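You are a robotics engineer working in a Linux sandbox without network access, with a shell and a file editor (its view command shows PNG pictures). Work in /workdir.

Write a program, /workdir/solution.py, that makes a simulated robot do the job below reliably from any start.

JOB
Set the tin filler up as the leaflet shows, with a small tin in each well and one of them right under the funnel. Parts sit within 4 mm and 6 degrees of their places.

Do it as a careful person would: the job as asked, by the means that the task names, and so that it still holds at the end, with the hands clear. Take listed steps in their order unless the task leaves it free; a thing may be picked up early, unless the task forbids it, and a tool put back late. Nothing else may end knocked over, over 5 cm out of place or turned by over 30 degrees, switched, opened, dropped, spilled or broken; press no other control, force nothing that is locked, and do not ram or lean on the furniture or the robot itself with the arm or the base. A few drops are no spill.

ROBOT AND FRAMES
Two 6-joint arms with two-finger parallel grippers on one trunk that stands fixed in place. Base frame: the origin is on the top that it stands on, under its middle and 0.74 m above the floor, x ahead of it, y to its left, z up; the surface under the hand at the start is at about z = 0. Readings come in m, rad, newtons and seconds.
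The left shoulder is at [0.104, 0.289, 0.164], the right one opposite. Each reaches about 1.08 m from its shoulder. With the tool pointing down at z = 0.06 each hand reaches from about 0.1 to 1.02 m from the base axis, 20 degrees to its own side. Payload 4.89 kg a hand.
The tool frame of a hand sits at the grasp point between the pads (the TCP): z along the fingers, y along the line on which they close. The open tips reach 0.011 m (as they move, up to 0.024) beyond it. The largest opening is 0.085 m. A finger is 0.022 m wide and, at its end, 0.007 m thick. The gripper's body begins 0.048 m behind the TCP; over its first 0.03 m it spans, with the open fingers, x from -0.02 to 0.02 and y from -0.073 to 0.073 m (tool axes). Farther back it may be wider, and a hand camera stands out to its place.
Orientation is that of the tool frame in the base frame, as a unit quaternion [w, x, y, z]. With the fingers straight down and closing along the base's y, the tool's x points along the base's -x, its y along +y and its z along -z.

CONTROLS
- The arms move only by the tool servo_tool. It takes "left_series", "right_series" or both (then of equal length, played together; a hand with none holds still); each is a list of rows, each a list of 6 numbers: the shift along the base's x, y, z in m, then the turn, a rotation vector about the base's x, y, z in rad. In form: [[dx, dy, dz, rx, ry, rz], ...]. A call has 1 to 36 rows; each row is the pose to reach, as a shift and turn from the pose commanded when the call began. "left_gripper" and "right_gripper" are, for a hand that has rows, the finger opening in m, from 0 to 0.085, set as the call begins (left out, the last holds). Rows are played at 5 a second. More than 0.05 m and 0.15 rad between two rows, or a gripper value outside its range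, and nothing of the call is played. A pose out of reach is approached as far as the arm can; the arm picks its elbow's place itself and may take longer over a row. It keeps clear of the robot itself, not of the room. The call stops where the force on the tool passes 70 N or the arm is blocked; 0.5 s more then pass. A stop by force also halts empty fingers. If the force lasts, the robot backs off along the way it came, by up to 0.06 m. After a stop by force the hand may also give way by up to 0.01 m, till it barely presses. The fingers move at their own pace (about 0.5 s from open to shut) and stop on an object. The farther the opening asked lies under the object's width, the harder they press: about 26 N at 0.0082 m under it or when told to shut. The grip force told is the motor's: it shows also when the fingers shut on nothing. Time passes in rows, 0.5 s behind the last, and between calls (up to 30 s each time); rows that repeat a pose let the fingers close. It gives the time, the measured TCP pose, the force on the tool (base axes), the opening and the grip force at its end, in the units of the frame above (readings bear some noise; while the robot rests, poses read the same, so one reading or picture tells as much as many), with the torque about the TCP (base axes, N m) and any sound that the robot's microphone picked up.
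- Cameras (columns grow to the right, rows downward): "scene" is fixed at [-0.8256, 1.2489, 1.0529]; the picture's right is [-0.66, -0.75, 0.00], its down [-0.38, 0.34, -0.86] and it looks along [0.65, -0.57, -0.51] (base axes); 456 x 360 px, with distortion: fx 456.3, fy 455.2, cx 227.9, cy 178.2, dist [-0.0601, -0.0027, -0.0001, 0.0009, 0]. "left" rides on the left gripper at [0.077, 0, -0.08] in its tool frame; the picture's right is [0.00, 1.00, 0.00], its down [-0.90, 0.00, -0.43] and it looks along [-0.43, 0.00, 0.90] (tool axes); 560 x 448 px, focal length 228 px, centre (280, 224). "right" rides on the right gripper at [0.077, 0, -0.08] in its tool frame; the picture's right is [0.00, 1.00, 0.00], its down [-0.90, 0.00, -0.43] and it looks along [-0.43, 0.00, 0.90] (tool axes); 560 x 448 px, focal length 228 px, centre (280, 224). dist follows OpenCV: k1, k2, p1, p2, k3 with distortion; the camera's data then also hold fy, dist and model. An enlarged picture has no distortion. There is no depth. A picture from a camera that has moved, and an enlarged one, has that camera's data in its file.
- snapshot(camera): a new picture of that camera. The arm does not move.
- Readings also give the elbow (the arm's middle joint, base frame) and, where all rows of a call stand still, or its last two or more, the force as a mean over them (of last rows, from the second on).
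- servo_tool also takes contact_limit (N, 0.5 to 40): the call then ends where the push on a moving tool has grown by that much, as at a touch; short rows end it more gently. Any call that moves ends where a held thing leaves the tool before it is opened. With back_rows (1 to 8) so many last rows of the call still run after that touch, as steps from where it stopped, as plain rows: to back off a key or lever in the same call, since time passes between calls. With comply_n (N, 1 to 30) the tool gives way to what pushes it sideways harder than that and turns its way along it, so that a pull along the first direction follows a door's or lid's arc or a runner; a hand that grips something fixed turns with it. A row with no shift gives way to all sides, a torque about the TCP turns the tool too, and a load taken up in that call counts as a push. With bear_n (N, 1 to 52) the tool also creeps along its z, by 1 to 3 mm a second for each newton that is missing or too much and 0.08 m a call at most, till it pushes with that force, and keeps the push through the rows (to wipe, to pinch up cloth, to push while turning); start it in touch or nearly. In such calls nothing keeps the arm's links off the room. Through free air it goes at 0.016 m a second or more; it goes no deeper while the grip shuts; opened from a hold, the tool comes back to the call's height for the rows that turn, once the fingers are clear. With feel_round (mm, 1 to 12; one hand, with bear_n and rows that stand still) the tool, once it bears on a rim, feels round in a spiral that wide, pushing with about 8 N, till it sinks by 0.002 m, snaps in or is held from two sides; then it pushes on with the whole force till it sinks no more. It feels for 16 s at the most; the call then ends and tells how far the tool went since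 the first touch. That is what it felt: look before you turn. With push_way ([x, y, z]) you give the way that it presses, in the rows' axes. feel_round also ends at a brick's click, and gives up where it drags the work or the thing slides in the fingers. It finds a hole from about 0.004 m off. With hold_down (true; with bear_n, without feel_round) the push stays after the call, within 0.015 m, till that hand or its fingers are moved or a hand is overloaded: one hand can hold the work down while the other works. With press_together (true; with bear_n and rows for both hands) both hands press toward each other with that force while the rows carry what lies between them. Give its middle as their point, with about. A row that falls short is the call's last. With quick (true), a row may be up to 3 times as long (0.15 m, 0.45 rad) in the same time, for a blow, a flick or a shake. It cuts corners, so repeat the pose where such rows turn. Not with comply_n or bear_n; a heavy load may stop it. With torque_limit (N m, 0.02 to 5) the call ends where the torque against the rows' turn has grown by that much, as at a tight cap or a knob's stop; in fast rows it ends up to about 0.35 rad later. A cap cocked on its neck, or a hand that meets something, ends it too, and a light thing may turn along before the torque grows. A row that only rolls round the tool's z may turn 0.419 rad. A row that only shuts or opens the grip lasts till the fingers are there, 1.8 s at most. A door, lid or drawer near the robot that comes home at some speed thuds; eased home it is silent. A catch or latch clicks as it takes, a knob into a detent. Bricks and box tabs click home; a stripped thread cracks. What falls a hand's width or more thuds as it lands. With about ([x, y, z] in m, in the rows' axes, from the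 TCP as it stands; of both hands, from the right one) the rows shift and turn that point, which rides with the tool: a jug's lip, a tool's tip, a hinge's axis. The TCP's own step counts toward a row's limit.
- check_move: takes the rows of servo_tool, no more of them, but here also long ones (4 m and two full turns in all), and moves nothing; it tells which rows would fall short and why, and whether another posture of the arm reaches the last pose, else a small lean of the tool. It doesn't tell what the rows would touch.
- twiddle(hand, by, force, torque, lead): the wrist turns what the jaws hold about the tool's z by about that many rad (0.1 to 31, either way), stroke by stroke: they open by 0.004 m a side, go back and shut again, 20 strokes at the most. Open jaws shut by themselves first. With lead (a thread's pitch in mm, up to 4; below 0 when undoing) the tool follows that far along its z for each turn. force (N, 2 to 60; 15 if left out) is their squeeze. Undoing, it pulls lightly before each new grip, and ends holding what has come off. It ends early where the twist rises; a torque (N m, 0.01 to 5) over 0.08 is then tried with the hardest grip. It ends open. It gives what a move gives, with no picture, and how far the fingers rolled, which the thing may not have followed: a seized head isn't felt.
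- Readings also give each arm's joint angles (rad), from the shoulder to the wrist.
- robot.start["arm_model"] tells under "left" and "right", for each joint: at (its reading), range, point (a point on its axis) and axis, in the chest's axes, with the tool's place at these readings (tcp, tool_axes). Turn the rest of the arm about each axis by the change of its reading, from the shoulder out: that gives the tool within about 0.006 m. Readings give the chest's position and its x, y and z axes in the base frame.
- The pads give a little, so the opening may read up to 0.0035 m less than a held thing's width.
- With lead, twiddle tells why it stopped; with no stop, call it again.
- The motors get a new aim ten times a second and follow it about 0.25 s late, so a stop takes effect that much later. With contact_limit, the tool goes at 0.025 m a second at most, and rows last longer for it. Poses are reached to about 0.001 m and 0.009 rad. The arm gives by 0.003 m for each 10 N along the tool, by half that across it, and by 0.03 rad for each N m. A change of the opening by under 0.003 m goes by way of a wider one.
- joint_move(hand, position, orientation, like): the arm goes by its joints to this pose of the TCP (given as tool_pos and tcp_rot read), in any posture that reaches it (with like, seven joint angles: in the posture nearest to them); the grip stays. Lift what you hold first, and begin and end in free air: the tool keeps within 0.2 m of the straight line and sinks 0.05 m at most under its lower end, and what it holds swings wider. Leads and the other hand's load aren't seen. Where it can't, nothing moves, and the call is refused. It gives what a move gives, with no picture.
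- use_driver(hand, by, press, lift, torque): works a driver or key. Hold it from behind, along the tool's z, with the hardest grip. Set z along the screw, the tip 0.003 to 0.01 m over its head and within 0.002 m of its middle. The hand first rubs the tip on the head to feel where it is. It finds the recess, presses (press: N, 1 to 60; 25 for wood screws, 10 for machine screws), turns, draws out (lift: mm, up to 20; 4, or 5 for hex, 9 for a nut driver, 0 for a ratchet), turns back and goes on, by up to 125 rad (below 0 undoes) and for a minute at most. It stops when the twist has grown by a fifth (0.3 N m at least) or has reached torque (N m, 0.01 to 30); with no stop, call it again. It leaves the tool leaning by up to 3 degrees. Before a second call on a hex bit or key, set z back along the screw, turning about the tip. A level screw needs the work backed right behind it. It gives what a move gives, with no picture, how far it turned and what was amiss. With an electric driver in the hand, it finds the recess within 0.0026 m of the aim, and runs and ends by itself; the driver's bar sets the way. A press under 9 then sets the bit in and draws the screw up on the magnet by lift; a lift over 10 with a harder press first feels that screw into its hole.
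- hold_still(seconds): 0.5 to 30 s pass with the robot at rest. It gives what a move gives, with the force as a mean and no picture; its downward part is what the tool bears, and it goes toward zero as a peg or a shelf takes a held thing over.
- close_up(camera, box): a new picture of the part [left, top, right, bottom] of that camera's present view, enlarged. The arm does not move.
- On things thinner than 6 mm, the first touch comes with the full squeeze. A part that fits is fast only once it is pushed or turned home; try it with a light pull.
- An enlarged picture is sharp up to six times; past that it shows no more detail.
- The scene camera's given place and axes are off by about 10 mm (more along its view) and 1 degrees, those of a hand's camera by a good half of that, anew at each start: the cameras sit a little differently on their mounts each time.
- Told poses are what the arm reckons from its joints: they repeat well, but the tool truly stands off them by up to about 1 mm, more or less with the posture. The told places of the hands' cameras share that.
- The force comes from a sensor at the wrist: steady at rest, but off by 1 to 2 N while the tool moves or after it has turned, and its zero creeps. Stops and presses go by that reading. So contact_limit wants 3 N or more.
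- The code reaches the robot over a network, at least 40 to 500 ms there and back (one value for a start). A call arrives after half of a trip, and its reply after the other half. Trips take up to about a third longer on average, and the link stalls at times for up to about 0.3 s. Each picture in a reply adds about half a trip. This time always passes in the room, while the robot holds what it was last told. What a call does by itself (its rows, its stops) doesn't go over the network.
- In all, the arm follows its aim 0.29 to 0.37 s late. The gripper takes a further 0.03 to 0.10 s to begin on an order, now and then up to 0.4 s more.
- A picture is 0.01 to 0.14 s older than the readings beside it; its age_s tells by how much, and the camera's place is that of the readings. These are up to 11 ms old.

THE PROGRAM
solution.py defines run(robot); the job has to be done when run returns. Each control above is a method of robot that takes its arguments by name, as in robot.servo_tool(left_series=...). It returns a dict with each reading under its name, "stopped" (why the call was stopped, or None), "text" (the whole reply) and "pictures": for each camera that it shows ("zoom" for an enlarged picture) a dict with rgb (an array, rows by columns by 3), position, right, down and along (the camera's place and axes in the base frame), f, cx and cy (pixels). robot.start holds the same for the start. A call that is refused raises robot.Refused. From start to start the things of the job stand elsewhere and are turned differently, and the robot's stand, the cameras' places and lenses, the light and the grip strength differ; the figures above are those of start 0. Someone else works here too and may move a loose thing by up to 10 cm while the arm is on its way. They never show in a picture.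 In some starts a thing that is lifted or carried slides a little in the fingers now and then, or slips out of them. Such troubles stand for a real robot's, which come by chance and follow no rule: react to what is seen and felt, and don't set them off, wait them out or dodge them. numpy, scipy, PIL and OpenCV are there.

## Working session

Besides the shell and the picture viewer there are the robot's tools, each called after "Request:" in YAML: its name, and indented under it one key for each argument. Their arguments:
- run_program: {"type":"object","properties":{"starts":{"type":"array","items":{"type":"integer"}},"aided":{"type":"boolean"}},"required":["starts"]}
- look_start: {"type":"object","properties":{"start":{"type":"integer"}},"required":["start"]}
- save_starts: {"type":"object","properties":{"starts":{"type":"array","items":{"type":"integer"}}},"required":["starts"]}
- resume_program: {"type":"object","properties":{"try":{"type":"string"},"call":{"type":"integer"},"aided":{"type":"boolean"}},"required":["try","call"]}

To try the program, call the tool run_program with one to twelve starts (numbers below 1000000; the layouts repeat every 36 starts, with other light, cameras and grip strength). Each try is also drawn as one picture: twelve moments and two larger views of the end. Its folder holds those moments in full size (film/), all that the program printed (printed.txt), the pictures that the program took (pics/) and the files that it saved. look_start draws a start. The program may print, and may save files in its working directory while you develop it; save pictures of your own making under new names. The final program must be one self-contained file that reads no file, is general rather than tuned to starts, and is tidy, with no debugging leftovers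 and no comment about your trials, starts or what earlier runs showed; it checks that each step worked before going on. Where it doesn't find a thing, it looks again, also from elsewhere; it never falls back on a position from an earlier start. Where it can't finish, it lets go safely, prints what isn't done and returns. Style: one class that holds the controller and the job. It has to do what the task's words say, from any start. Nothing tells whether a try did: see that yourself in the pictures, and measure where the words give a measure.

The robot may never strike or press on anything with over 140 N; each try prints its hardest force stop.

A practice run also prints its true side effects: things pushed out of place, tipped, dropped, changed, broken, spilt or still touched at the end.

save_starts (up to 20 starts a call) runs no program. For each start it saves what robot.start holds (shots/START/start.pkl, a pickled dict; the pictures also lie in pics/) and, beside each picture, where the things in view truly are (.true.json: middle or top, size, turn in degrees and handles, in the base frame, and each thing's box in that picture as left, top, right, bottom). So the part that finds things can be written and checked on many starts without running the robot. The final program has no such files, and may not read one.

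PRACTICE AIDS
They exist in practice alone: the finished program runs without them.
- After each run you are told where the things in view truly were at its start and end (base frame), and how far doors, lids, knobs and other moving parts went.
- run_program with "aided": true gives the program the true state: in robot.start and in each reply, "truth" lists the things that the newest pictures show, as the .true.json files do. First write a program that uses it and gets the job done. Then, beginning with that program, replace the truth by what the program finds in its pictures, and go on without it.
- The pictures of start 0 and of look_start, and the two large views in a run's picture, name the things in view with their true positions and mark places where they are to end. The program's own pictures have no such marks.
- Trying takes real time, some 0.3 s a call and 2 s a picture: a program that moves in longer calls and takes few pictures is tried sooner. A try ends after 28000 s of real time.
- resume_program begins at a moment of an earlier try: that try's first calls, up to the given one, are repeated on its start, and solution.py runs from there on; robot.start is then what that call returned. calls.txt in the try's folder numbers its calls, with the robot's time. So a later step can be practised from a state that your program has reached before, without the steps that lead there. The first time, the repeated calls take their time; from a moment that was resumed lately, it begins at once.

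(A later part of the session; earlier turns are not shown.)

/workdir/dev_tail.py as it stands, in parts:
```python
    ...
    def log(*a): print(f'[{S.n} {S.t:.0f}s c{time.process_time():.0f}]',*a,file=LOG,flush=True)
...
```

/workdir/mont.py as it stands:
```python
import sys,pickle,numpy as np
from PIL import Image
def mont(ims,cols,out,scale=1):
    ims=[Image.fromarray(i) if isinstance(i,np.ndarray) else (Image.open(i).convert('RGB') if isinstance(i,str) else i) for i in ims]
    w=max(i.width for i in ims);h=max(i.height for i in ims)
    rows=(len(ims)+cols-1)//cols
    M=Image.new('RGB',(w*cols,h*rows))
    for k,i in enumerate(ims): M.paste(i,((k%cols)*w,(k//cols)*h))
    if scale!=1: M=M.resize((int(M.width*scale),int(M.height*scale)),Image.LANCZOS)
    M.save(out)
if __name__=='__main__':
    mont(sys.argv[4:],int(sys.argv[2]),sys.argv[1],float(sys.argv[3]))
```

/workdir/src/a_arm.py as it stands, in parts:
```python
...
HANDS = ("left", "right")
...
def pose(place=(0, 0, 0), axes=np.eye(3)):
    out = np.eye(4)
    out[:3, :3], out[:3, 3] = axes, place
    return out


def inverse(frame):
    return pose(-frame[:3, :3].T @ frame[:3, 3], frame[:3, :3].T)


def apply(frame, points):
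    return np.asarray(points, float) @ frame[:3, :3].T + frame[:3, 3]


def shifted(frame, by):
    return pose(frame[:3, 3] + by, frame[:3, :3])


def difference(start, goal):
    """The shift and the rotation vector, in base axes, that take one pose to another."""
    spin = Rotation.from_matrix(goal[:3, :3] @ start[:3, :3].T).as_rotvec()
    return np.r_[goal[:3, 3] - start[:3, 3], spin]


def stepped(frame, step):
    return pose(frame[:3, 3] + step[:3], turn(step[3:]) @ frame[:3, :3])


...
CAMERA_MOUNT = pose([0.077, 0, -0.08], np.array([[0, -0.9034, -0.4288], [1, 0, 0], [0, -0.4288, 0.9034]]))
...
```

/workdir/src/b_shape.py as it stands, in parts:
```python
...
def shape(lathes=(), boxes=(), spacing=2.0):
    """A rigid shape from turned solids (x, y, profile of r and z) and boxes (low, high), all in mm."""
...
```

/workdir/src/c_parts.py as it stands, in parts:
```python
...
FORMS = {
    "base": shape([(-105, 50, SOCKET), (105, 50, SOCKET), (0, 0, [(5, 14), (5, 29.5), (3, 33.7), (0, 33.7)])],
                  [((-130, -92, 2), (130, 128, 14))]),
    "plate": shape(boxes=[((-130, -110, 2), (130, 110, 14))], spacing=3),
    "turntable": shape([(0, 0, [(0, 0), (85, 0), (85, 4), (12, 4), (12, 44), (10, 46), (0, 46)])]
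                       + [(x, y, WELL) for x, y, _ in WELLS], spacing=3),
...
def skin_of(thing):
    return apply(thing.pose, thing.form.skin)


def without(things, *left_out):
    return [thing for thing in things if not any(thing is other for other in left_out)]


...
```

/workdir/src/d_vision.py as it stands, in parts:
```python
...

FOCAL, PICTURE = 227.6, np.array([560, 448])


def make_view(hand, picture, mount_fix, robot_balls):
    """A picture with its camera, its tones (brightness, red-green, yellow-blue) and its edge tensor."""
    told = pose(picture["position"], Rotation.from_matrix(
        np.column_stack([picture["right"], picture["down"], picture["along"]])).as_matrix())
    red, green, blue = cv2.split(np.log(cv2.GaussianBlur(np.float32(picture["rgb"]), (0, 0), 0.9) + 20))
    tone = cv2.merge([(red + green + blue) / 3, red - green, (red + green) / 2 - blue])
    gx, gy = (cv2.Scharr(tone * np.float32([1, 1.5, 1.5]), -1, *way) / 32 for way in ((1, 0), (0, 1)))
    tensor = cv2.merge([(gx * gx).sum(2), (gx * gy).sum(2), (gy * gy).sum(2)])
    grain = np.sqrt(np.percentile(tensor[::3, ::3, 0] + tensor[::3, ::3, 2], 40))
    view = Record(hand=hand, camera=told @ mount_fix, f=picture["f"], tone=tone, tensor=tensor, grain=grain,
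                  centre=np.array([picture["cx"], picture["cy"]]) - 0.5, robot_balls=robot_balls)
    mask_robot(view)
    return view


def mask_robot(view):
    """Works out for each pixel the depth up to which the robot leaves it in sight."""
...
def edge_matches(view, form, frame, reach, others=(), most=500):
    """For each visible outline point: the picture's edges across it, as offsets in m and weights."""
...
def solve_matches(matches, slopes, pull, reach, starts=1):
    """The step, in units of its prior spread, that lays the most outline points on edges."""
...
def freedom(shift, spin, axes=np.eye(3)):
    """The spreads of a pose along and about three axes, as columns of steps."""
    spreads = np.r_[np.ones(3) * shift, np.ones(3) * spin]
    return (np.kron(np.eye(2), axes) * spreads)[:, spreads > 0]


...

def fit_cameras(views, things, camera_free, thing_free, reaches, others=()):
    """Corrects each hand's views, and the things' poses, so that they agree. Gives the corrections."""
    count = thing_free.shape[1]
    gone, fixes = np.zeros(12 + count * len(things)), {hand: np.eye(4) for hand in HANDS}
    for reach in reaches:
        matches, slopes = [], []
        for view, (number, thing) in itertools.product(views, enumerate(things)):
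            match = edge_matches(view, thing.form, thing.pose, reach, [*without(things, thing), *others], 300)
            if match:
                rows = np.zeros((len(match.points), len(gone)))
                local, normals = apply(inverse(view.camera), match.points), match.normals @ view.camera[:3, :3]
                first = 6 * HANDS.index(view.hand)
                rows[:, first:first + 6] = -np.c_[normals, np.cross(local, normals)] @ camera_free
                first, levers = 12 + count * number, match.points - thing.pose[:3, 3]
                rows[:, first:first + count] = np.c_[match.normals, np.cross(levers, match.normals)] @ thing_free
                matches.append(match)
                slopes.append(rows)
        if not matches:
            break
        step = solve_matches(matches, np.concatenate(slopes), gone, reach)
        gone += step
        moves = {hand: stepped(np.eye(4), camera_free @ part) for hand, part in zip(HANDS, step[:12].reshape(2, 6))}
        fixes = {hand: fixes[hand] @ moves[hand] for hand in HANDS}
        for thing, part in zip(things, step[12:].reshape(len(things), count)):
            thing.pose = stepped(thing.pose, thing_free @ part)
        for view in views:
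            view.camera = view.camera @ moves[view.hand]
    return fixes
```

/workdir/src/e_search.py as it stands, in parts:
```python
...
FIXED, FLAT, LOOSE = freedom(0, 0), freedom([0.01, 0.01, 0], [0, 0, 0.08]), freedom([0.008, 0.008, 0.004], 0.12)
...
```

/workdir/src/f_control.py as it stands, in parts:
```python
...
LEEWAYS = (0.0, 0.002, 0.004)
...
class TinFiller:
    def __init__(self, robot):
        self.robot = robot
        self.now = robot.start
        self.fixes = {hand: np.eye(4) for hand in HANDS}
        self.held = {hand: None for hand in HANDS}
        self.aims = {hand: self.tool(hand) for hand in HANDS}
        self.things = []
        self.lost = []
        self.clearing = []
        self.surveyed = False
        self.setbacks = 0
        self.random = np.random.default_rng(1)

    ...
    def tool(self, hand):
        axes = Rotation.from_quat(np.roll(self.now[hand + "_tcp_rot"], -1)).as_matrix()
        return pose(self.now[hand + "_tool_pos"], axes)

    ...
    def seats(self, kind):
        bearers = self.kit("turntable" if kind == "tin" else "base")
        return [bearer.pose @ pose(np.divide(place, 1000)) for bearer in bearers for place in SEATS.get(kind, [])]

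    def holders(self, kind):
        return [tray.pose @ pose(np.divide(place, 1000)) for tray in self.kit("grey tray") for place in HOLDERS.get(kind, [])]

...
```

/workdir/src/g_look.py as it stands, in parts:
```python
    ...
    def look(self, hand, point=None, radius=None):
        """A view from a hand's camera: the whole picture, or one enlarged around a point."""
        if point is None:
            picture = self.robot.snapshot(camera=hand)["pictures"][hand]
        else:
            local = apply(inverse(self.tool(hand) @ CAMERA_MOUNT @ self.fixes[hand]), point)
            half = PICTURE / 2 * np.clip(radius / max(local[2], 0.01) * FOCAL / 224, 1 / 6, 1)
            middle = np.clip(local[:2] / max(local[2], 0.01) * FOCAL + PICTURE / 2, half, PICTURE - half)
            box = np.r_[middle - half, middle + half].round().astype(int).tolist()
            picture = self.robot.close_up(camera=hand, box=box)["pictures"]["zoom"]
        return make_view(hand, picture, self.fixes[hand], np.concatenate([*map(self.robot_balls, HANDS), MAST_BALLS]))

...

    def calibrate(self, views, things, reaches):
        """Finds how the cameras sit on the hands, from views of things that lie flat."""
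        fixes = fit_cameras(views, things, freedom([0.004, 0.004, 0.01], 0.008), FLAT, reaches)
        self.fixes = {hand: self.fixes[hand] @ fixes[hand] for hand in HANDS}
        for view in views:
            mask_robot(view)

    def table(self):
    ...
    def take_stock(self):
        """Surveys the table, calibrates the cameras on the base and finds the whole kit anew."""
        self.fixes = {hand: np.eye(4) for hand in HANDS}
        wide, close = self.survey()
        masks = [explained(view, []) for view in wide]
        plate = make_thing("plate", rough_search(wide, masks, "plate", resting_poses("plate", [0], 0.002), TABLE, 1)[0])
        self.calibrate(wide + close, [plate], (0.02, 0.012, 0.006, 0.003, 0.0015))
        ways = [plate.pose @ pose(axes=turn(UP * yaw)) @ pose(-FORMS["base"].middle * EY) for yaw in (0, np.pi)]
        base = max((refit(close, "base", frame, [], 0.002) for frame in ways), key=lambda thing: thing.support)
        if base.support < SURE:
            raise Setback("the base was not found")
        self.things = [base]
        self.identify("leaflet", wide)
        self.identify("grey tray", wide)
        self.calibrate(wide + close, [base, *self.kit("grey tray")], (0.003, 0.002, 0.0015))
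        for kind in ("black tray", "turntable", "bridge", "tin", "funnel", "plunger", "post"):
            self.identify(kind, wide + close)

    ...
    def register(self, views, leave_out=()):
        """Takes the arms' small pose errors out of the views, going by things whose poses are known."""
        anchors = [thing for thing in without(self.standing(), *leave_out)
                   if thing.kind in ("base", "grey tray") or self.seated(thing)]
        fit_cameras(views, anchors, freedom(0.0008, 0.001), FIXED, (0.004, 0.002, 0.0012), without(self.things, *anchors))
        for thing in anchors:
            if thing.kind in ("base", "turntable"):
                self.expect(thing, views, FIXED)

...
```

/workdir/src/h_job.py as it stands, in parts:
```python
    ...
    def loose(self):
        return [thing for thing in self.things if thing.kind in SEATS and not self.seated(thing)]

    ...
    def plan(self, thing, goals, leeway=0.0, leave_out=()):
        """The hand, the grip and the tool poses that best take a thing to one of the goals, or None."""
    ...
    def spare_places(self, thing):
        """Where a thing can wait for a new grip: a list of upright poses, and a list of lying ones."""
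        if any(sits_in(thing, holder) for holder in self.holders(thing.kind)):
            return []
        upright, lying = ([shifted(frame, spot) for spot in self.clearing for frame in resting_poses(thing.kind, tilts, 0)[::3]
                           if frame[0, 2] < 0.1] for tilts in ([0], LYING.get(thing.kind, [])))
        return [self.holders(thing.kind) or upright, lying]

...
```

```bash
cd /workdir && cat src/h_job.py
```

```text
    # ------------------------------------------------------------ planning

    def loose(self):
        return [thing for thing in self.things if thing.kind in SEATS and not self.seated(thing)]

    def obstructed(self, form, frame, others, lowest):
        """Whether one of the others is in the way of a shape that goes straight up from a little above a pose."""
        skin = apply(frame, form.skin)
        near = [other for other in others if np.linalg.norm((middle_of(other) - apply(frame, form.middle))[:2])
                < form.radius + other.form.radius]
        if not near:
            return False
        swept = skin + np.arange(lowest, 0.1, 0.004)[:, None, None] * UP
        tree = cKDTree(np.concatenate([*map(skin_of, near)]), balanced_tree=False)
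        return tree.query(swept, distance_upper_bound=0.002)[0].min() < 0.002

    def column(self, hand, tool):
        """The arm's postures at a pose and on the ways to and from it."""
        joints = arm_joints(hand, [shifted(start, UP * rise) for start in (tool, tool @ BACK) for rise in (0, 0.06, 0.12)])
        return joints[~np.isnan(joints).any(1)]

    def grip_costs(self, hand, tools, width, around, leeway):
        """How awkward each of these poses is: the open hand comes along its fingers, the loaded one from above."""
        room = np.full(len(tools), np.inf)
        fine = np.flatnonzero((tools[:, 2, 2] < 0.05) & (np.abs(tools[:, 2, 1]) < 0.55))
        stages = [(opening_for(width, leeway), back, 0) for back in (0, 0.2, 0.5, 1)]
        stages += [(opening_for(width, leeway), 1, rise) for rise in (0.02, 0.05, 0.08, 0.12)]
        stages += [(width, 0, rise) for rise in (0, 0.015, 0.04, 0.07, 0.11, 0.15)]
        for opening, back, rise in stages:
            moved = [shifted(tool @ pose(back * BACK[:3, 3]), UP * rise) for tool in tools[fine]]
            here = self.slack_at(hand, moved, hand_balls(opening), around, True)
            room[fine] = np.minimum(room[fine], here if back or rise else 0.05)
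            fine = fine[here >= -leeway]
        joints, costs = arm_joints(hand, tools[fine]), np.full(len(tools), np.inf)
        strain = np.maximum(0.35 - np.minimum(joints - JOINT_LOW, JOINT_HIGH - joints), 0).sum(1)
        costs[fine] = (500 * np.maximum(0.006 - room[fine], 0) + 4 * strain + 3 * np.abs(tools[fine, 2, 1])
                       + np.maximum(2 - joints[:, 2], 0))
        return costs

    def plan(self, thing, goals, leeway=0.0, leave_out=()):
        """The hand, the grip and the tool poses that best take a thing to one of the goals, or None."""
        others = without(self.loose(), thing, *leave_out)
        goals = [goal for goal in goals if not self.obstructed(thing.form, goal, others, 0)]
        if not goals or not leeway and self.obstructed(thing.form, thing.pose, others, 0.012):
            return None
        step = 180 if thing.kind == "bridge" else 15
        angles = np.arange(0, 360, step)
        spins = np.array([pose(axes=turn(UP * np.radians(angle))) for angle in angles])
        allowed = np.tile((angles[:, None] - angles) % SYMMETRY.get(thing.kind, step) == 0, len(goals))
        around = {hand: self.surroundings(hand, [thing, *leave_out], other_arm=False) for hand in HANDS}
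        best = None
        for (rank, (grip, width)), hand in itertools.product(enumerate(grips_of(thing.kind)), HANDS):
            takes = thing.pose @ spins @ grip
            take_costs = 0.3 * rank + 0.5 * self.setbacks * self.random.random()
            if best and take_costs >= best.cost:
                continue
            take_costs += self.grip_costs(hand, takes, width, around[hand], leeway)
            if take_costs.min() >= (best.cost if best else np.inf):
                continue
            puts = (np.array(goals)[:, None] @ spins @ grip).reshape(-1, 4, 4)
            effort = cdist(*(np.nan_to_num(arm_joints(hand, tools)) for tools in (takes, puts)), "cityblock")
            total = take_costs[:, None] + self.grip_costs(hand, puts, width, around[hand], leeway) + 0.2 * effort
            total[~allowed] = np.inf
            loaded = np.r_[hand_balls(OPEN), load_balls(thing.form, inverse(grip))]
            while total.min() < (best.cost if best else np.inf):
                take, put = np.unravel_index(total.argmin(), total.shape)
                if not self.parkings(hand, self.column(hand, takes[take]), loaded):
                    total[take] = np.inf
                elif not self.parkings(hand, self.column(hand, puts[put]), loaded):
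                    total[:, put] = np.inf
                else:
                    best = Record(cost=total[take, put], hand=hand, thing=thing, width=width, take=takes[take], put=puts[put],
                                  opening=opening_for(width, leeway), goal=goals[put // len(spins)], loaded=loaded)
        return best

    def spare_places(self, thing):
        """Where a thing can wait for a new grip: a list of upright poses, and a list of lying ones."""
        if any(sits_in(thing, holder) for holder in self.holders(thing.kind)):
            return []
        upright, lying = ([shifted(frame, spot) for spot in self.clearing for frame in resting_poses(thing.kind, tilts, 0)[::3]
                           if frame[0, 2] < 0.1] for tilts in ([0], LYING.get(thing.kind, [])))
        return [self.holders(thing.kind) or upright, lying]

    def next_move(self, thing, seats):
        """A plan that seats a thing, or else one that moves a neighbour or the thing itself to a spare place."""
        spots = np.array([middle_of(thing), *(seat[:3, 3] for seat in seats)])[:, :2]
        near = [other for other in without(self.loose(), thing) if self.spare_places(other)
                and cdist(spots, skin_of(other)[:, :2]).min() < thing.form.radius + 0.06]
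        groups = [[], *([other] for other in near), *[near] * (len(near) > 1)]
        for leeway, goals, group in itertools.product(LEEWAYS, [seats, *self.spare_places(thing)], groups):
            plan = self.plan(thing, goals, leeway, group)
            if plan and not group:
                return plan
            for other in group if plan else []:
                for spares in self.spare_places(other):
                    aside = self.plan(other, spares, leeway)
                    if aside:
                        return aside
        raise Setback(f"no grip takes a {thing.kind} to its place")

    # ------------------------------------------------------------ picking and placing

    def grasp(self, plan):
        """Closes in on a thing, checking at each stage that it is still there, and grips it."""
        hand, thing = plan.hand, plan.thing
        self.make_way(hand, self.column(hand, plan.take), plan.loaded)
        self.travel(hand, self.above(hand, plan.take @ BACK))
        for stage in (BACK, pose(), pose()):
            view = self.look(hand, middle_of(thing), thing.form.radius + 0.015)
            shift = (self.expect(thing, [view], freedom([0.004, 0.004, 0], 0)) - thing.pose)[:3, 3]
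            ray = unit(middle_of(thing) - view.camera[:3, 3])
            shift = (shift - ray * (ray @ shift)) * (1 - UP)  # one view tells little about the distance
            plan.take = shifted(plan.take, shift)
            self.relocate(thing, shifted(thing.pose, shift))
            if not self.glide(hand, plan.take @ stage, limit=7, opening=plan.opening):
                raise Setback(f"the fingers met something beside a {thing.kind}")
        self.set_fingers(hand, plan.width - 0.009)
        if not -0.005 < self.width(hand) - plan.width < 0.003:
            self.set_fingers(hand, plan.opening)
            raise Setback(f"the fingers did not close on a {thing.kind}")
        self.held[hand] = Record(thing=thing, width=plan.width, opening=plan.opening, source=self.tool(hand),
                                 grip=inverse(self.tool(hand)) @ thing.pose)

    def rise(self, hand):
        """Draws a hand up to where it can travel; an empty one goes back along its fingers first."""
        tool, around = self.tool(hand), self.surroundings(hand, other_arm=False)
        if self.slack_at(hand, [tool], self.carried(hand), around)[0] < -0.004:
            here, behind = self.slack_at(hand, [tool, tool @ BACK], hand_balls(self.width(hand)), around, True)
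            if not self.held[hand] and behind > min(here, 0) - 0.006:
                self.glide(hand, tool @ BACK)
            if not self.glide(hand, self.above(hand, self.tool(hand)), 18):
                raise Setback(f"the {hand} hand is caught on something")

    def watch(self, hand, helper, goal):
        """Measures how the held thing lies in the fingers, by both hands' cameras, tied to what stands at its goal."""
        hold, tool = self.held[hand], self.tool(hand)
        form, ends = hold.thing.form, np.array([middle_of(hold.thing), apply(goal, hold.thing.form.middle)])
        radius = form.radius + np.linalg.norm(ends[0] - ends[1]) / 2 + 0.025
        views = [self.look(each, ends.mean(0), radius) for each in (hand, helper) if each]
        self.register(views)
        masks = [explained(view, self.standing()) for view in views]
        free = freedom([0.003, 0.001, 0.003], [0.0, 0.08, 0.04 * (not form.round)], tool[:3, :3])
        pads, best = tool @ pose(0.012 * UP), (0.0, None)
        slides = [0] + [-far * up for far in (0.008, 0.016, 0.024, 0.032, 0.04) for up in (UP, tool[:3, :3] @ hold.source[2, :3])]
        for pivoted, slide in itertools.product((0, 0.15, -0.15, 0.3, -0.3, 0.5, -0.5), slides):
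            guess = pads @ pose(axes=turn(EY * pivoted)) @ inverse(pads) @ shifted(hold.thing.pose, slide)
            result = fit(views, form, guess, free, (0.008, 0.003, 0.0012), self.standing(), pads[:3, 3])
            best = max(best, (support(views, masks, hold.thing.kind, result), result.pose), key=lambda entry: entry[0])
            if best[0] > 0.27:
                break
        if best[0] < 0.12:
            raise Setback(f"a {hold.thing.kind} lies askew in the fingers")
        hold.thing.pose, hold.grip = best[1], inverse(tool) @ best[1]

    def carry(self, plan):
        """Lifts the held thing, lines it up over its goal by sight, and lowers it by touch till it is home."""
        hand, thing, hold = plan.hand, plan.thing, self.held[plan.hand]

        def tool_at(rise):
            return shifted(seated_pose(thing, plan.goal), UP * rise) @ inverse(hold.grip)

        self.rise(hand)
        self.make_way(hand, self.column(hand, plan.put), self.carried(hand))
        self.travel(hand, self.above(hand, plan.put))
        hover = ENTRY[thing.kind] / 1000 + 0.006
        helper = self.go_and_see([OTHER[hand]], make_thing(thing.kind, shifted(plan.goal, UP * hover)),
                                 [apply(plan.put, CAMERA_MOUNT[:3, 3])], self.column(hand, plan.put))
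        self.watch(hand, helper, plan.goal)
        for attempt in range(4):
            for _ in range(3):
                self.glide(hand, tool_at(hover))
                self.watch(hand, helper, plan.goal)
                if apart(self.tool(hand), tool_at(hover), 0.002, 0.03) < 1:
                    break
            bottom = shifted(tool_at(0), 0.0015 * (attempt > 1) * heading(self.random.uniform(0, 2 * np.pi)))
            self.glide(hand, shifted(bottom, (hover - 0.003) * UP))
            for limit, tolerance in ((5, 0.0015), (14, 0.0035)):
                self.glide(hand, shifted(bottom, -0.002 * UP), limit)
                short = self.tool(hand)[2, 3] - bottom[2, 3]
                if short < tolerance:
                    return helper
            self.glide(hand, shifted(self.tool(hand), UP * (hover - short)), 25)
        raise Setback(f"a {thing.kind} does not go into its place")

    def let_go(self, hand):
        hold, self.held[hand] = self.held[hand], None
        self.set_fingers(hand, hold.opening - 0.001)
        self.rise(hand)

    def put_back(self, hand):
        """Lowers a held thing till it rests, if possible where it came from, and lets go."""
        hold = self.held[hand]
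        if apart(self.tool(hand), shifted(hold.source, UP * (self.tool(hand) - hold.source)[2, 3]), 0.01, 0.1) > 1:
            self.glide(hand, self.above(hand, self.tool(hand)), 18)
            self.try_travel(hand, self.above(hand, hold.source))
        self.glide(hand, shifted(self.tool(hand), -UP * (skin_of(hold.thing)[:, 2].min() + 0.002)), 4)
        self.let_go(hand)

    def move(self, plan):
        """Carries a plan out, and checks where the thing has come to rest."""
        thing, helper = plan.thing, None
        self.grasp(plan)
        if thing.kind == "turntable" and apart(thing.pose, plan.goal, 0.004, np.inf) < 1:
            self.glide(plan.hand, seated_pose(thing, plan.goal) @ inverse(self.held[plan.hand].grip))
        else:
            if thing.kind == "turntable" and not self.clearing:
                self.clearing = [thing.pose[:3, 3] + [x, y, 0] for x, y in ((-0.04, 0), (0.02, 0.04), (0.02, -0.04))]
            helper = self.carry(plan)
        self.let_go(plan.hand)
        views = [self.look(each, middle_of(thing), thing.form.radius + 0.035) for each in (plan.hand, helper) if each]
        self.register(views, [thing])
        if not helper or not self.remeasure(thing, views) or not sits_in(thing, plan.goal):
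            self.inspect(thing)

    # ------------------------------------------------------------ the job

    def do_step(self, kind):
        """Brings one more part of this kind into its place, or nearer to it."""
        base = self.kit("base")[0]
        waiting = sorted((thing for thing in self.loose() if thing.kind == kind),
                         key=lambda thing: np.linalg.norm(middle_of(thing) - base.pose[:3, 3]))
        thing = waiting[self.setbacks // 2 % len(waiting)]
        self.inspect(thing)
        if not self.seated(thing):
            seats = [seat for seat in self.seats(kind) if not any(sits_in(other, seat) for other in self.kit(kind))]
            plan = self.next_move(thing, seats)
            if plan.thing is not thing:
                self.inspect(plan.thing)
                plan = self.next_move(thing, seats)
            self.move(plan)

    def recover(self):
        """Brings both hands, empty, into free air and the arms into their usual posture."""
        for hand in HANDS:
            if self.held[hand]:
                self.put_back(hand)
            joints = self.joints(hand)
            if wrist_lead(joints) < 0.02 or (joints < JOINT_LOW - 0.2).any() or (joints > JOINT_HIGH + 0.2).any():
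                self.unwind(hand)
            self.rise(hand)

    def finish(self):
        """Lets go of whatever is held and folds both arms away."""
        for _ in range(3):
            try:
                self.recover()
                for hand in HANDS:
                    self.make_way(hand, [self.joints(hand)], self.carried(hand), True)
                return
            except Setback as setback:
                print("Setback:", setback)

    def work(self):
        """Follows the leaflet; the work so far is reviewed after each setback, before the bridge and at the end."""
        reviewed, progress = True, 0
        for _ in range(60):
            left = self.steps_left()
            absent = [kind for kind in SEATS if self.missing(kind) and (kind == left[0] or not self.setbacks)]
            if reviewed and not left or self.setbacks > 7:
                break
            try:
                self.recover()
                if self.missing("base"):
                    self.take_stock()
                elif absent:
                    self.find(absent[0])
                elif not reviewed:
                    self.review()
                    reviewed = True
                else:
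                    self.do_step(left[0])
                    reviewed = self.steps_left()[:1] not in ([], ["bridge"])
            except Setback as setback:
                print("Setback:", setback)
                self.setbacks += 1
                reviewed = False
            if sum(map(self.seated, self.things)) > progress:
                progress, self.setbacks = progress + 1, 0
        self.finish()
        left = self.steps_left()
        print("Not in place: " + ", ".join(left) if left else "The tin filler is set up." + " It is not checked." * (not reviewed))


def run(robot):
    TinFiller(robot).work()
```

```bash
cd /workdir && cat dev_tail.py t9.py dv.py tr.sh
```

```text
# ======== development harness (not part of the final program)
import pickle, sys, time, traceback
np.set_printoptions(precision=1, suppress=True, linewidth=200)
KN={'filler base':'base','turntable':'turntable','small tin':'tin','filler post':'post','funnel bridge':'bridge','dropping funnel':'funnel','plunger':'plunger','grey parts tray':'grey tray','black parts tray':'black tray','filler leaflet':'leaflet'}
def run(robot):
    G=globals(); LOG=open('trace.txt','w'); S=Record(n=0,t=0,truth=[],all=[],views={},events=[],depth=0)
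    def log(*a): print(f'[{S.n} {S.t:.0f}s c{time.process_time():.0f}]',*a,file=LOG,flush=True)
    G['log']=log
    def terr(kind,frame,truth=None):
        c=apply(frame,FORMS[kind].middle); cs=[x for x in (truth or S.truth) if KN.get(x['name'])==kind]
        if not cs: return f'@{c*1000} T{np.degrees(tilt_of(frame)):.1f}'
        x=min(cs,key=lambda x:np.linalg.norm(c-x['centre']))
        return f"err{(c-x['centre'])*1000} T{np.degrees(tilt_of(frame)):.1f}/{x['tilt']}"+('' if FORMS[kind].round else f" Y{np.degrees(yaw_of(frame)):.1f}/{x['yaw']}")
    class R:
        Refused=robot.Refused; start=robot.start
        def __getattr__(s,k):
            def f(**kw):
                S.n+=1
                o=getattr(robot,k)(**kw); S.t=o.get('t',S.t)
                if o.get('pictures'): S.truth=o.get('truth') or []; S.all+=S.truth
                if k=='servo_tool':
                    h='left' if 'left_series' in kw else 'right'; last=np.array(kw[h+'_series'][-1])
                    T=pose(o[h+'_tool_pos'],Rotation.from_quat(np.roll(o[h+'_tcp_rot'],-1)).as_matrix())
                    log('   .',h[0],len(kw[h+'_series']),last[:3]*1000,{a[-7:]:np.round(b,4).tolist() for a,b in kw.items() if 'series' not in a},'lag',difference(T,stepped(x.tool(h),last))*1000,'F',np.array(o[h+'_wrist_force']),f"w{o[h+'_width']*1000:.1f} g{o[h+'_grasp_force']}",o['stopped'] or '',o.get('sound') or '')
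                    if o['stopped']: S.events.append(o['text'])
                    if 'contact_limit' not in kw and (o['stopped'] or apart(T,stepped(x.tool(h),last),0.015,0.08)>1): log('   ! SHORT',np.round(o[h+'_joint angles'],2).tolist(),o['text'][:400].replace('\n',' | '))
                return o
            return f
    x=TinFiller(R())
    mv=make_view
    def mk(hand,picture,fix,balls):
        v=mv(hand,picture,fix,balls); v.rgb=np.asarray(picture['rgb']); v.n=S.n
        S.views[S.n]=dict(hand=hand,pic={k:b for k,b in picture.items() if k!='rgb'},fix=fix.copy(),balls=balls.astype(np.float32),truth=S.truth,things=[(t.kind,t.pose.copy()) for t in x.things],now={k:b for k,b in x.now.items() if k not in('pictures','truth','text')},held={h:o and (o.thing.kind,o.grip.copy(),o.width) for h,o in x.held.items()},fixes=dict(x.fixes))
        return v
    G['make_view']=mk
    def overlay(name,views,form,frame,others):
        ims=[]
        for v in views[:4]:
            im=v.rgb.copy()
            for fm,T,oth,cols in [(o.form,o.pose,without(others,o)+[Record(form=form,pose=frame)],((255,255,0),(255,120,0))) for o in others]+[(form,frame,others,((0,255,255),(255,0,255)))]:
                m=edge_matches(v,fm,T,0.001,oth,600)
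                if m:
                    for p,a in zip(m.pixels,agreement(m)): cv2.circle(im,tuple((p*16).round().astype(int)),8,cols[int(a<0.4)],-1,cv2.LINE_AA,4)
            ims.append(cv2.resize(im[::-1,::-1,::-1],(560,448)))
        cv2.imwrite(f'o{S.n:03d}_{name}.jpg',np.hstack(ims))
    def wrap(name,after=None,cls=TinFiller):
        old=getattr(cls,name)
        def f(s,*a,**k):
            if not after: log(name,*[getattr(b,'kind',b) for b in a if isinstance(b,str) or hasattr(b,'kind')])
            pre=[v.camera.copy() for v in a[0]] if name=='register' else None
            try: r=old(s,*a,**k)
            except Exception as e: log(name,'raised',repr(e)); raise
            if after: after(r,*a,**({'pre':pre} if pre else {}))
            return r
        setattr(cls,name,f)
    for n in ('do_step','grasp','carry','confirm','find','survey','review','put_back','unwind','finish','let_go'):
        if hasattr(TinFiller,n): wrap(n)
    wrap('travel',lambda *a:None); wrap('lose',lambda *a:None); wrap('rise',lambda *a:None)
    wrap('identify',lambda r,kind,*a:log('identify',kind,[f'{t.support:.2f} '+terr(kind,t.pose,S.all[-600:]) for t in x.kit(kind)]))
    wrap('calibrate',lambda r,*a:log('mounts',*[difference(np.eye(4),x.fixes[h])*1000 for h in HANDS]))
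    wrap('plan',lambda r,t,goals,lee=0,out=():log('plan',t.kind,len(goals),lee,[o.kind for o in out],*((r.hand,round(float(r.cost),2),round(r.width,3),'take',r.take[:3,3]*1000,r.take[:3,2]*10,'put',r.put[:3,3]*1000,r.put[:3,2]*10) if r else ['none'])))
    wrap('register',lambda r,views,*a,pre=None:log('register',*[(v.camera-p)[:3,3]*1000 for v,p in zip(views,pre)]))
    def quiet(name):
        old=G[name]
        def f(*a,**k):
            S.depth+=1
            try: r=old(*a,**k)
            finally: S.depth-=1
            if name=='search': log('search',a[1],[f'{t.support:.2f}@{middle_of(t)*1000}T{np.degrees(tilt_of(t.pose)):.0f}' for t in sorted(r,key=lambda t:-t.support)[:5]])
            elif not S.depth and sys._getframe(1).f_code.co_name+name!='remeasurefit':
                if name=='refit': kind,known,sup=a[1],a[3],r.support
                else:
                    kind=[k for k in FORMS if FORMS[k] is a[1]][0]; known=list(a[5]) if len(a)>5 else []; sup=support(a[0],[explained(v,known) for v in a[0]],kind,r)
                log(name if name=='refit' or a[3].size else '   ~',kind,[v.n for v in a[0]][:4],f'sup {sup:.2f} share {r.share:.2f}','moved',(apply(r.pose,FORMS[kind].middle)-apply(a[2],FORMS[kind].middle))*1000,terr(kind,r.pose))
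                if name=='refit' or a[3].size: overlay(name+'_'+kind,a[0],FORMS[kind],r.pose,known)
            return r
        G[name]=f
    for n in ('search','refit','fit'): quiet(n)
    try: x.work()
    except Exception: log(traceback.format_exc()); print(traceback.format_exc()[-600:])
    finally: pickle.dump(dict(views=S.views,events=S.events),open('log.pkl','wb'))
    print('calls',S.n,'pics',len(S.views),'t',round(S.t),'cpu',round(time.process_time()))
from dv import *
import copy
def fit2(views, things, camera_free, thing_free, reaches, arm=0.001):
    count = thing_free.shape[1]
    gone, fixes = np.zeros(18 + count * len(things)), {hand: np.eye(4) for hand in HANDS}
    for reach in reaches:
        matches, slopes = [], []
        for view, (number, thing) in itertools.product(views, enumerate(things)):
            match = edge_matches(view, thing.form, thing.pose, reach, without(things, thing), 300)
            if match:
                rows = np.zeros((len(match.points), len(gone)))
                local, normals = apply(inverse(view.camera), match.points), match.normals @ view.camera[:3, :3]
                first = 9 * HANDS.index(view.hand)
                rows[:, first:first + 9] = -np.c_[np.c_[normals, np.cross(local, normals)] @ camera_free, match.normals*arm]
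                first, levers = 18 + count * number, match.points - thing.pose[:3, 3]
                rows[:, first:first + count] = np.c_[match.normals, np.cross(levers, match.normals)] @ thing_free
                matches.append(match); slopes.append(rows)
        step = solve_matches(matches, np.concatenate(slopes), gone, reach); gone += step
        P=dict(zip(HANDS, step[:18].reshape(2, 9)))
        moves = {hand: stepped(np.eye(4), camera_free @ P[hand][:6]) for hand in HANDS}
        fixes = {hand: fixes[hand] @ moves[hand] for hand in HANDS}
        for thing, part in zip(things, step[18:].reshape(len(things), count)): thing.pose = stepped(thing.pose, thing_free @ part)
        for view in views: view.camera = shifted(view.camera @ moves[view.hand],P[view.hand][6:]*arm)
    return fixes,dict(zip(HANDS,gone[:18].reshape(2,9)[:,6:]*arm))
def resid(R,ns,fx,off,anch):
    out={h:[] for h in HANDS}
    for n in ns:
        v=R.view(n,fx[R.V[n]['hand']]); v.camera=shifted(v.camera,off[v.hand]); oth=[t for t in R.things(n) if t.kind not in('base','grey tray')]
        pts=np.concatenate([skin_of(a) for a in anch]); pts=pts[in_sight(v,pts)]
        if len(pts)<1500: continue
        p0,d=project(v,pts); fit_cameras([v],anch,freedom(0.002,0.004),FIXED,(0.005,0.003,0.0012),oth); p1,_=project(v,pts)
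        out[v.hand].append((np.linalg.norm(p1-p0,axis=1)*d/v.f).mean()*1000)
    return ' '.join(f'{h[0]} {np.mean(o):.2f}/{np.max(o):.2f}({len(o)})' for h,o in out.items() if o)
for s in sys.argv[1:]:
    R=Run(f'009_start{s}'); al=sorted(R.V); ns=[n for n in al if not R.V[n]['things']]; later=[n for n in al if R.V[n]['things'] and n<260]
    th=R.things(later[0]); fx=R.V[later[0]]['fixes']; anch=[t for t in th if t.kind in('base','grey tray')]; test=later[1::3]
    print(s,'as run',resid(R,test,fx,{h:0 for h in HANDS},anch),*[difference(np.eye(4),fx[h])*1000//1 for h in HANDS])
    for name,extra in (('offs',[]),('+later',later[0:24:3])):
        V=[R.view(n,fx[R.V[n]['hand']]) for n in ns+extra]; a=copy.deepcopy(anch)
        d,off=fit2(V,a,freedom([0.004,0.004,0.01],0.008),FLAT,(0.006,0.004,0.003,0.002,0.002,0.0015)); f2={h:fx[h]@d[h] for h in HANDS}
        print('  ',name,resid(R,test,f2,off,a),*[difference(np.eye(4),f2[h])*1000//1 for h in HANDS],*[(off[h]*1000).round(1) for h in HANDS],flush=True)
import pickle,time,glob,os,sys
from PIL import Image
for f in sorted(glob.glob('/workdir/src/*.py')): exec(compile(open(f).read(),f,'exec')) if os.path.basename(f)<'f' else None
exec(compile(''.join(open(f).read() for f in sorted(glob.glob('/workdir/src/[f-z]*.py'))),'ctl','exec'))
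from mont import mont
np.set_printoptions(precision=4,suppress=True,linewidth=170)
KN={'filler base':'base','turntable':'turntable','small tin':'tin','filler post':'post','funnel bridge':'bridge','dropping funnel':'funnel','plunger':'plunger','grey parts tray':'grey tray','black parts tray':'black tray','filler leaflet':'leaflet'}
def draw(view,things,scale=1):
    im=cv2.resize(view.rgb,None,fx=scale,fy=scale,interpolation=cv2.INTER_CUBIC)
    for t in things:
        m=edge_matches(view,t.form,t.pose,0.001,without(things,t),2000)
        if m is None: continue
        for p,a in zip(m.pixels,agreement(m)):
            cv2.circle(im,tuple((((p+.5)*scale-.5)*16).round().astype(int)),10,(0,255,255) if a>0.4 else (255,0,255),-1,cv2.LINE_AA,4)
    return im[::-1,::-1].copy()
def load(s,run='006'):
    D=pickle.load(open(glob.glob(f'runs/{run}_start{s}/log.pkl')[0],'rb')); V=[]
    for l in D['log']:
        V.append(make_view(l['hand'],l['pic'],np.eye(4),np.r_[l['balls'],MAST_BALLS])); V[-1].rgb=l['pic']['rgb']
    return V,D['truth']
def evec(t,truth):
    c=middle_of(t); cs=[x for x in truth if KN.get(x['name'])==t.kind]
    if not cs: return None
    x=min(cs,key=lambda x:np.linalg.norm(c-x['centre'])); return ((c-x['centre'])*1000).round(1)
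class Run:
    """views and state of a harness run: Run('007_start0').view(n), .state(n)"""
    def __init__(s,name): s.dir='/workdir/runs/'+name; s.D=pickle.load(open(s.dir+'/log.pkl','rb')); s.V=s.D['views']
    def view(s,n,fix=None):
        l=s.V[n]; files=[f for f in sorted(glob.glob(s.dir+'/pics/*.png')) if not os.path.basename(f).startswith('000')]
        rgb=np.asarray(Image.open(files[sorted(s.V).index(n)]).convert('RGB'))
        v=make_view(l['hand'],{**l['pic'],'rgb':rgb},l['fix'] if fix is None else fix,l['balls']); v.rgb=rgb; v.n=n; return v
    def things(s,n): return [make_thing(k,p) for k,p in s.V[n]['things']]
    def state(s,n):
        l=s.V[n]; x=TinFiller(Fake(l['now'])); x.things=s.things(n); x.fixes=l['fixes']
        for h,o in l['held'].items():
            if o: x.held[h]=Record(thing=min(x.kit(o[0]),key=lambda t:np.linalg.norm(t.pose-x.tool(h)@o[1])),grip=o[1],width=o[2])
        return x
class Fake:
    class Refused(Exception): pass
    def __init__(s,start): s.start=start; s.now=dict(start); s.t=0; s.calls=0; s.minw={h:0 for h in HANDS}
    def servo_tool(s,**kw):
        h='left' if 'left_series' in kw else 'right'; rows=np.array(kw[h+'_series']); assert len(rows)<=36
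        d=np.diff(np.r_[np.zeros((1,6)),rows],axis=0); assert np.linalg.norm(d[:,:3],axis=1).max()<0.05 and np.linalg.norm(d[:,3:],axis=1).max()<0.15
        T=pose(s.now[h+'_tool_pos'],Rotation.from_quat(np.roll(s.now[h+'_tcp_rot'],-1)).as_matrix()); T=stepped(T,rows[-1])
        s.now=dict(s.now); s.now[h+'_tool_pos']=T[:3,3]; s.now[h+'_tcp_rot']=np.roll(Rotation.from_matrix(T[:3,:3]).as_quat(),1); s.t+=len(rows)/5+0.5; s.calls+=1
        s.now[h+'_joint angles']=np.insert(arm_joints(h,T)[0],2,0); s.now['stopped']=None
        if h+'_gripper' in kw: s.now[h+'_width']=max(kw[h+'_gripper'],s.minw[h])
        return s.now
#!/bin/bash
# tr.sh RUN from to [width] : trace lines by call number ; tr.sh RUN : the setbacks
f=$(ls -d /workdir/runs/$1)/trace.txt
if [ -z "$2" ]; then grep -E 'raised|Trace|Error' $f | awk '{k=$1; if(k!=p) print; p=k}' | cut -c1-140; else
awk -F'[][ ]' -v a=$2 -v b=$3 '$2>=a && $2<=b' $f | grep -v -E '   ~|register' | sed -e 's/stopped in row \([0-9]*\) ([a-z]* hand): /STOP\1 /; s/the force on the tool changed by as much as was asked.*/touch/; s/; the commanded.*//; s/ c[0-9]*\]/]/; s/  */ /g; s/\[ /[/g; s/.t_limit.: /L/; s/.gripper.: /G/' | cut -c1-${4:-200}; fi
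```

```bash
cd /workdir && cp -r src src_bak_009 && python3 - <<'E'
import re
def sub(f,a,b,c=1):
    s=open(f).read(); assert s.count(a)>=1,(f,a); open(f,'w').write(s.replace(a,b))
f='src/d_vision.py'
sub(f,'''FOCAL, PICTURE = 227.6, np.array([560, 448])


def make_view(hand, picture, mount_fix, robot_balls):''','''FOCAL, PICTURE = 227.6, np.array([560, 448])
# A fix is a camera's shift and turn on its mount and the shift of the whole arm. Their spreads before and
# after the calibration:
MOUNT_SPREAD = np.array([0.004, 0.004, 0.01, 0.008, 0.008, 0.008, 0.001, 0.001, 0.001])
POSTURE_SPREAD = np.repeat([0.0008, 0.001, 0.0], 3)


def corrected(camera, fix):
    return shifted(camera @ stepped(pose(), fix[:6]), fix[6:])


def make_view(hand, picture, fix, robot_balls):''')
sub(f,'''    view = Record(hand=hand, camera=told @ mount_fix, f=picture["f"], tone=tone, tensor=tensor, grain=grain,
                  centre=np.array([picture["cx"], picture["cy"]]) - 0.5, robot_balls=robot_balls)''',
'''    view = Record(hand=hand, told=told, fix=fix, camera=corrected(told, fix), f=picture["f"],
                  centre=np.array([picture["cx"], picture["cy"]]) - 0.5,
                  tone=tone, tensor=tensor, grain=grain, robot_balls=robot_balls)''')
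s=open(f).read(); i=s.index('def fit_cameras')
s=s[:i]+'''def fit_cameras(views, things, spread, thing_free, reaches, others=()):
    """Corrects the fix of each hand's views, and the things' poses, so that they agree."""
    count = thing_free.shape[1]
    gone = np.zeros(18 + count * len(things))
    for reach in reaches:
        matches, slopes = [], []
        for view, (number, thing) in itertools.product(views, enumerate(things)):
            match = edge_matches(view, thing.form, thing.pose, reach, [*without(things, thing), *others], 300)
            if match:
                rows = np.zeros((len(match.points), len(gone)))
                local, normals = apply(inverse(view.camera), match.points), match.normals @ view.camera[:3, :3]
                first = 9 * HANDS.index(view.hand)
                rows[:, first:first + 9] = -np.c_[normals, np.cross(local, normals), match.normals] * spread
                first, levers = 18 + count * number, match.points - thing.pose[:3, 3]
                rows[:, first:first + count] = np.c_[match.normals, np.cross(levers, match.normals)] @ thing_free
                matches.append(match)
                slopes.append(rows)
        if not matches:
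            return
        step = solve_matches(matches, np.concatenate(slopes), gone, reach)
        gone += step
        for thing, part in zip(things, step[18:].reshape(len(things), count)):
            thing.pose = stepped(thing.pose, thing_free @ part)
        for view in views:
            view.fix = view.fix + spread * step[:18].reshape(2, 9)[HANDS.index(view.hand)]
            view.camera = corrected(view.told, view.fix)
'''
open(f,'w').write(s)
f='src/f_control.py'
sub(f,'self.fixes = {hand: np.eye(4) for hand in HANDS}','self.fixes = {hand: np.zeros(9) for hand in HANDS}')
sub(f,'return pose(self.now[hand + "_tool_pos"], axes)','return pose(self.now[hand + "_tool_pos"] + self.fixes[hand][6:], axes)')
f='src/g_look.py'
sub(f,'local = apply(inverse(self.tool(hand) @ CAMERA_MOUNT @ self.fixes[hand]), point)','local = apply(inverse(corrected(self.tool(hand) @ CAMERA_MOUNT, self.fixes[hand])), point)')
sub(f,'''        """Finds how the cameras sit on the hands, from views of things that lie flat."""
        fixes = fit_cameras(views, things, freedom([0.004, 0.004, 0.01], 0.008), FLAT, reaches)
        self.fixes = {hand: self.fixes[hand] @ fixes[hand] for hand in HANDS}
        for view in views:
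            mask_robot(view)
''','''        """Finds how the cameras sit on the hands and how the arms are off, from views of things that lie flat."""
        fit_cameras(views, things, MOUNT_SPREAD, FLAT, reaches)
        for view in views:
            mask_robot(view)
            self.set_fix(view.hand, view.fix)
''')
sub(f,'''    def calibrate(self''','''    def set_fix(self, hand, fix):
        self.aims[hand] = shifted(self.aims[hand], (fix - self.fixes[hand])[6:])
        self.fixes[hand] = fix

    def calibrate(self''')
sub(f,'''        self.fixes = {hand: np.eye(4) for hand in HANDS}
        wide''','''        for hand in HANDS:
            self.set_fix(hand, np.zeros(9))
        wide''')
sub(f,'(0.003, 0.002, 0.0015))\n        for kind in ("black','(0.006, 0.004, 0.003, 0.002, 0.002, 0.0015))\n        for kind in ("black')
sub(f,'fit_cameras(views, anchors, freedom(0.0008, 0.001), FIXED','fit_cameras(views, anchors, POSTURE_SPREAD, FIXED')
f='src/h_job.py'
sub(f,'''    def next_move(self, thing, seats):
        """A plan that seats a thing, or else one that moves a neighbour or the thing itself to a spare place."""
''','''    def hemmed_in(self):
        """The loose parts that would be hard to get at once the posts and the bridge stand."""
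        gantry = apply(self.seats("bridge")[0], FORMS["bridge"].skin[::5])
        return [thing for thing in self.loose() if thing.kind in ("funnel", "plunger") and self.spare_places(thing)
                and cdist(gantry[:, :2], skin_of(thing)[:, :2]).min() < 0.05]

    def next_move(self, thing, seats):
        """A plan that seats a thing, or else one that moves a neighbour or the thing itself to a spare place."""
        for other, leeway in itertools.product(self.hemmed_in() if thing.kind == "post" else [], LEEWAYS):
            aside = self.plan(other, self.holders(other.kind), leeway)
            if aside:
                return aside
''')
sub('dev_tail.py',"log('mounts',*[difference(np.eye(4),x.fixes[h])*1000 for h in HANDS])","log('mounts',*[x.fixes[h]*1000 for h in HANDS])")
sub('dev_tail.py',"T=pose(o[h+'_tool_pos'],","T=pose(o[h+'_tool_pos']+x.fixes[h][6:],")
sub('dv.py',"make_view(l['hand'],l['pic'],np.eye(4),","make_view(l['hand'],l['pic'],np.zeros(9),")
E
cat t5.py t6.py; python3 build.py dev_tail.py
```

```text
# find the kit in the old survey pictures, save for dry runs
from dv import *
for s in map(int,sys.argv[1:]):
    V,truth=load(s); x=TinFiller(Fake(pickle.load(open(f'shots/{s}/start.pkl','rb'))))
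    x.survey=lambda:([v for v in V if v.f<230],[v for v in V if v.f>230]); t0=time.time()
    x.take_stock()
    print(s,round(time.time()-t0),' '.join(f'{t.kind[:5]} {t.support:.2f} {np.linalg.norm(evec(t,truth)):.1f}' for t in x.things))
    pickle.dump([(t.kind,t.pose) for t in x.things],open(f'v/known{s}.pkl','wb'))
# plan every step on saved layouts
from dv import *
for s in map(int,sys.argv[1:]):
    x=TinFiller(Fake(pickle.load(open(f'shots/{s}/start.pkl','rb'))))
    x.things=[make_thing(k,p) for k,p in pickle.load(open(f'v/known{s}.pkl','rb'))]
    x.clearing=[x.kit('turntable')[0].pose[:3,3]+[a,b,0] for a,b in ((-0.04, 0), (0.02, 0.04), (0.02, -0.04))]
    out=[]; t0=time.time()
    for _ in range(14):
        if not x.steps_left(): break
        kind=x.steps_left()[0]; t=[t for t in x.loose() if t.kind==kind][0]
        goals=[g for g in x.seats(kind) if not any(sits_in(o,g) for o in x.kit(kind))]
        try: p=x.next_move(t,goals)
        except Setback: out.append(kind+':NONE'); t.pose=seated_pose(t,goals[0]); continue
        p.thing.pose=seated_pose(p.thing,p.goal)
        out.append(f"{p.thing.kind[:4]}:{p.hand[0]}{p.cost:.1f}"+(f"/{np.degrees(np.arccos(-p.take[2,2])):.0f},{np.degrees(np.arccos(-p.put[2,2])):.0f}" if p.put[2,2]>-0.99 else '')+('' if x.seated(p.thing) else f'>SPARE{np.degrees(tilt_of(p.goal)):.0f}')+('!' if p.opening<min(OPEN,p.width+0.0119) else ''))
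    print(s,round(time.time()-t0),*out,flush=True)
```

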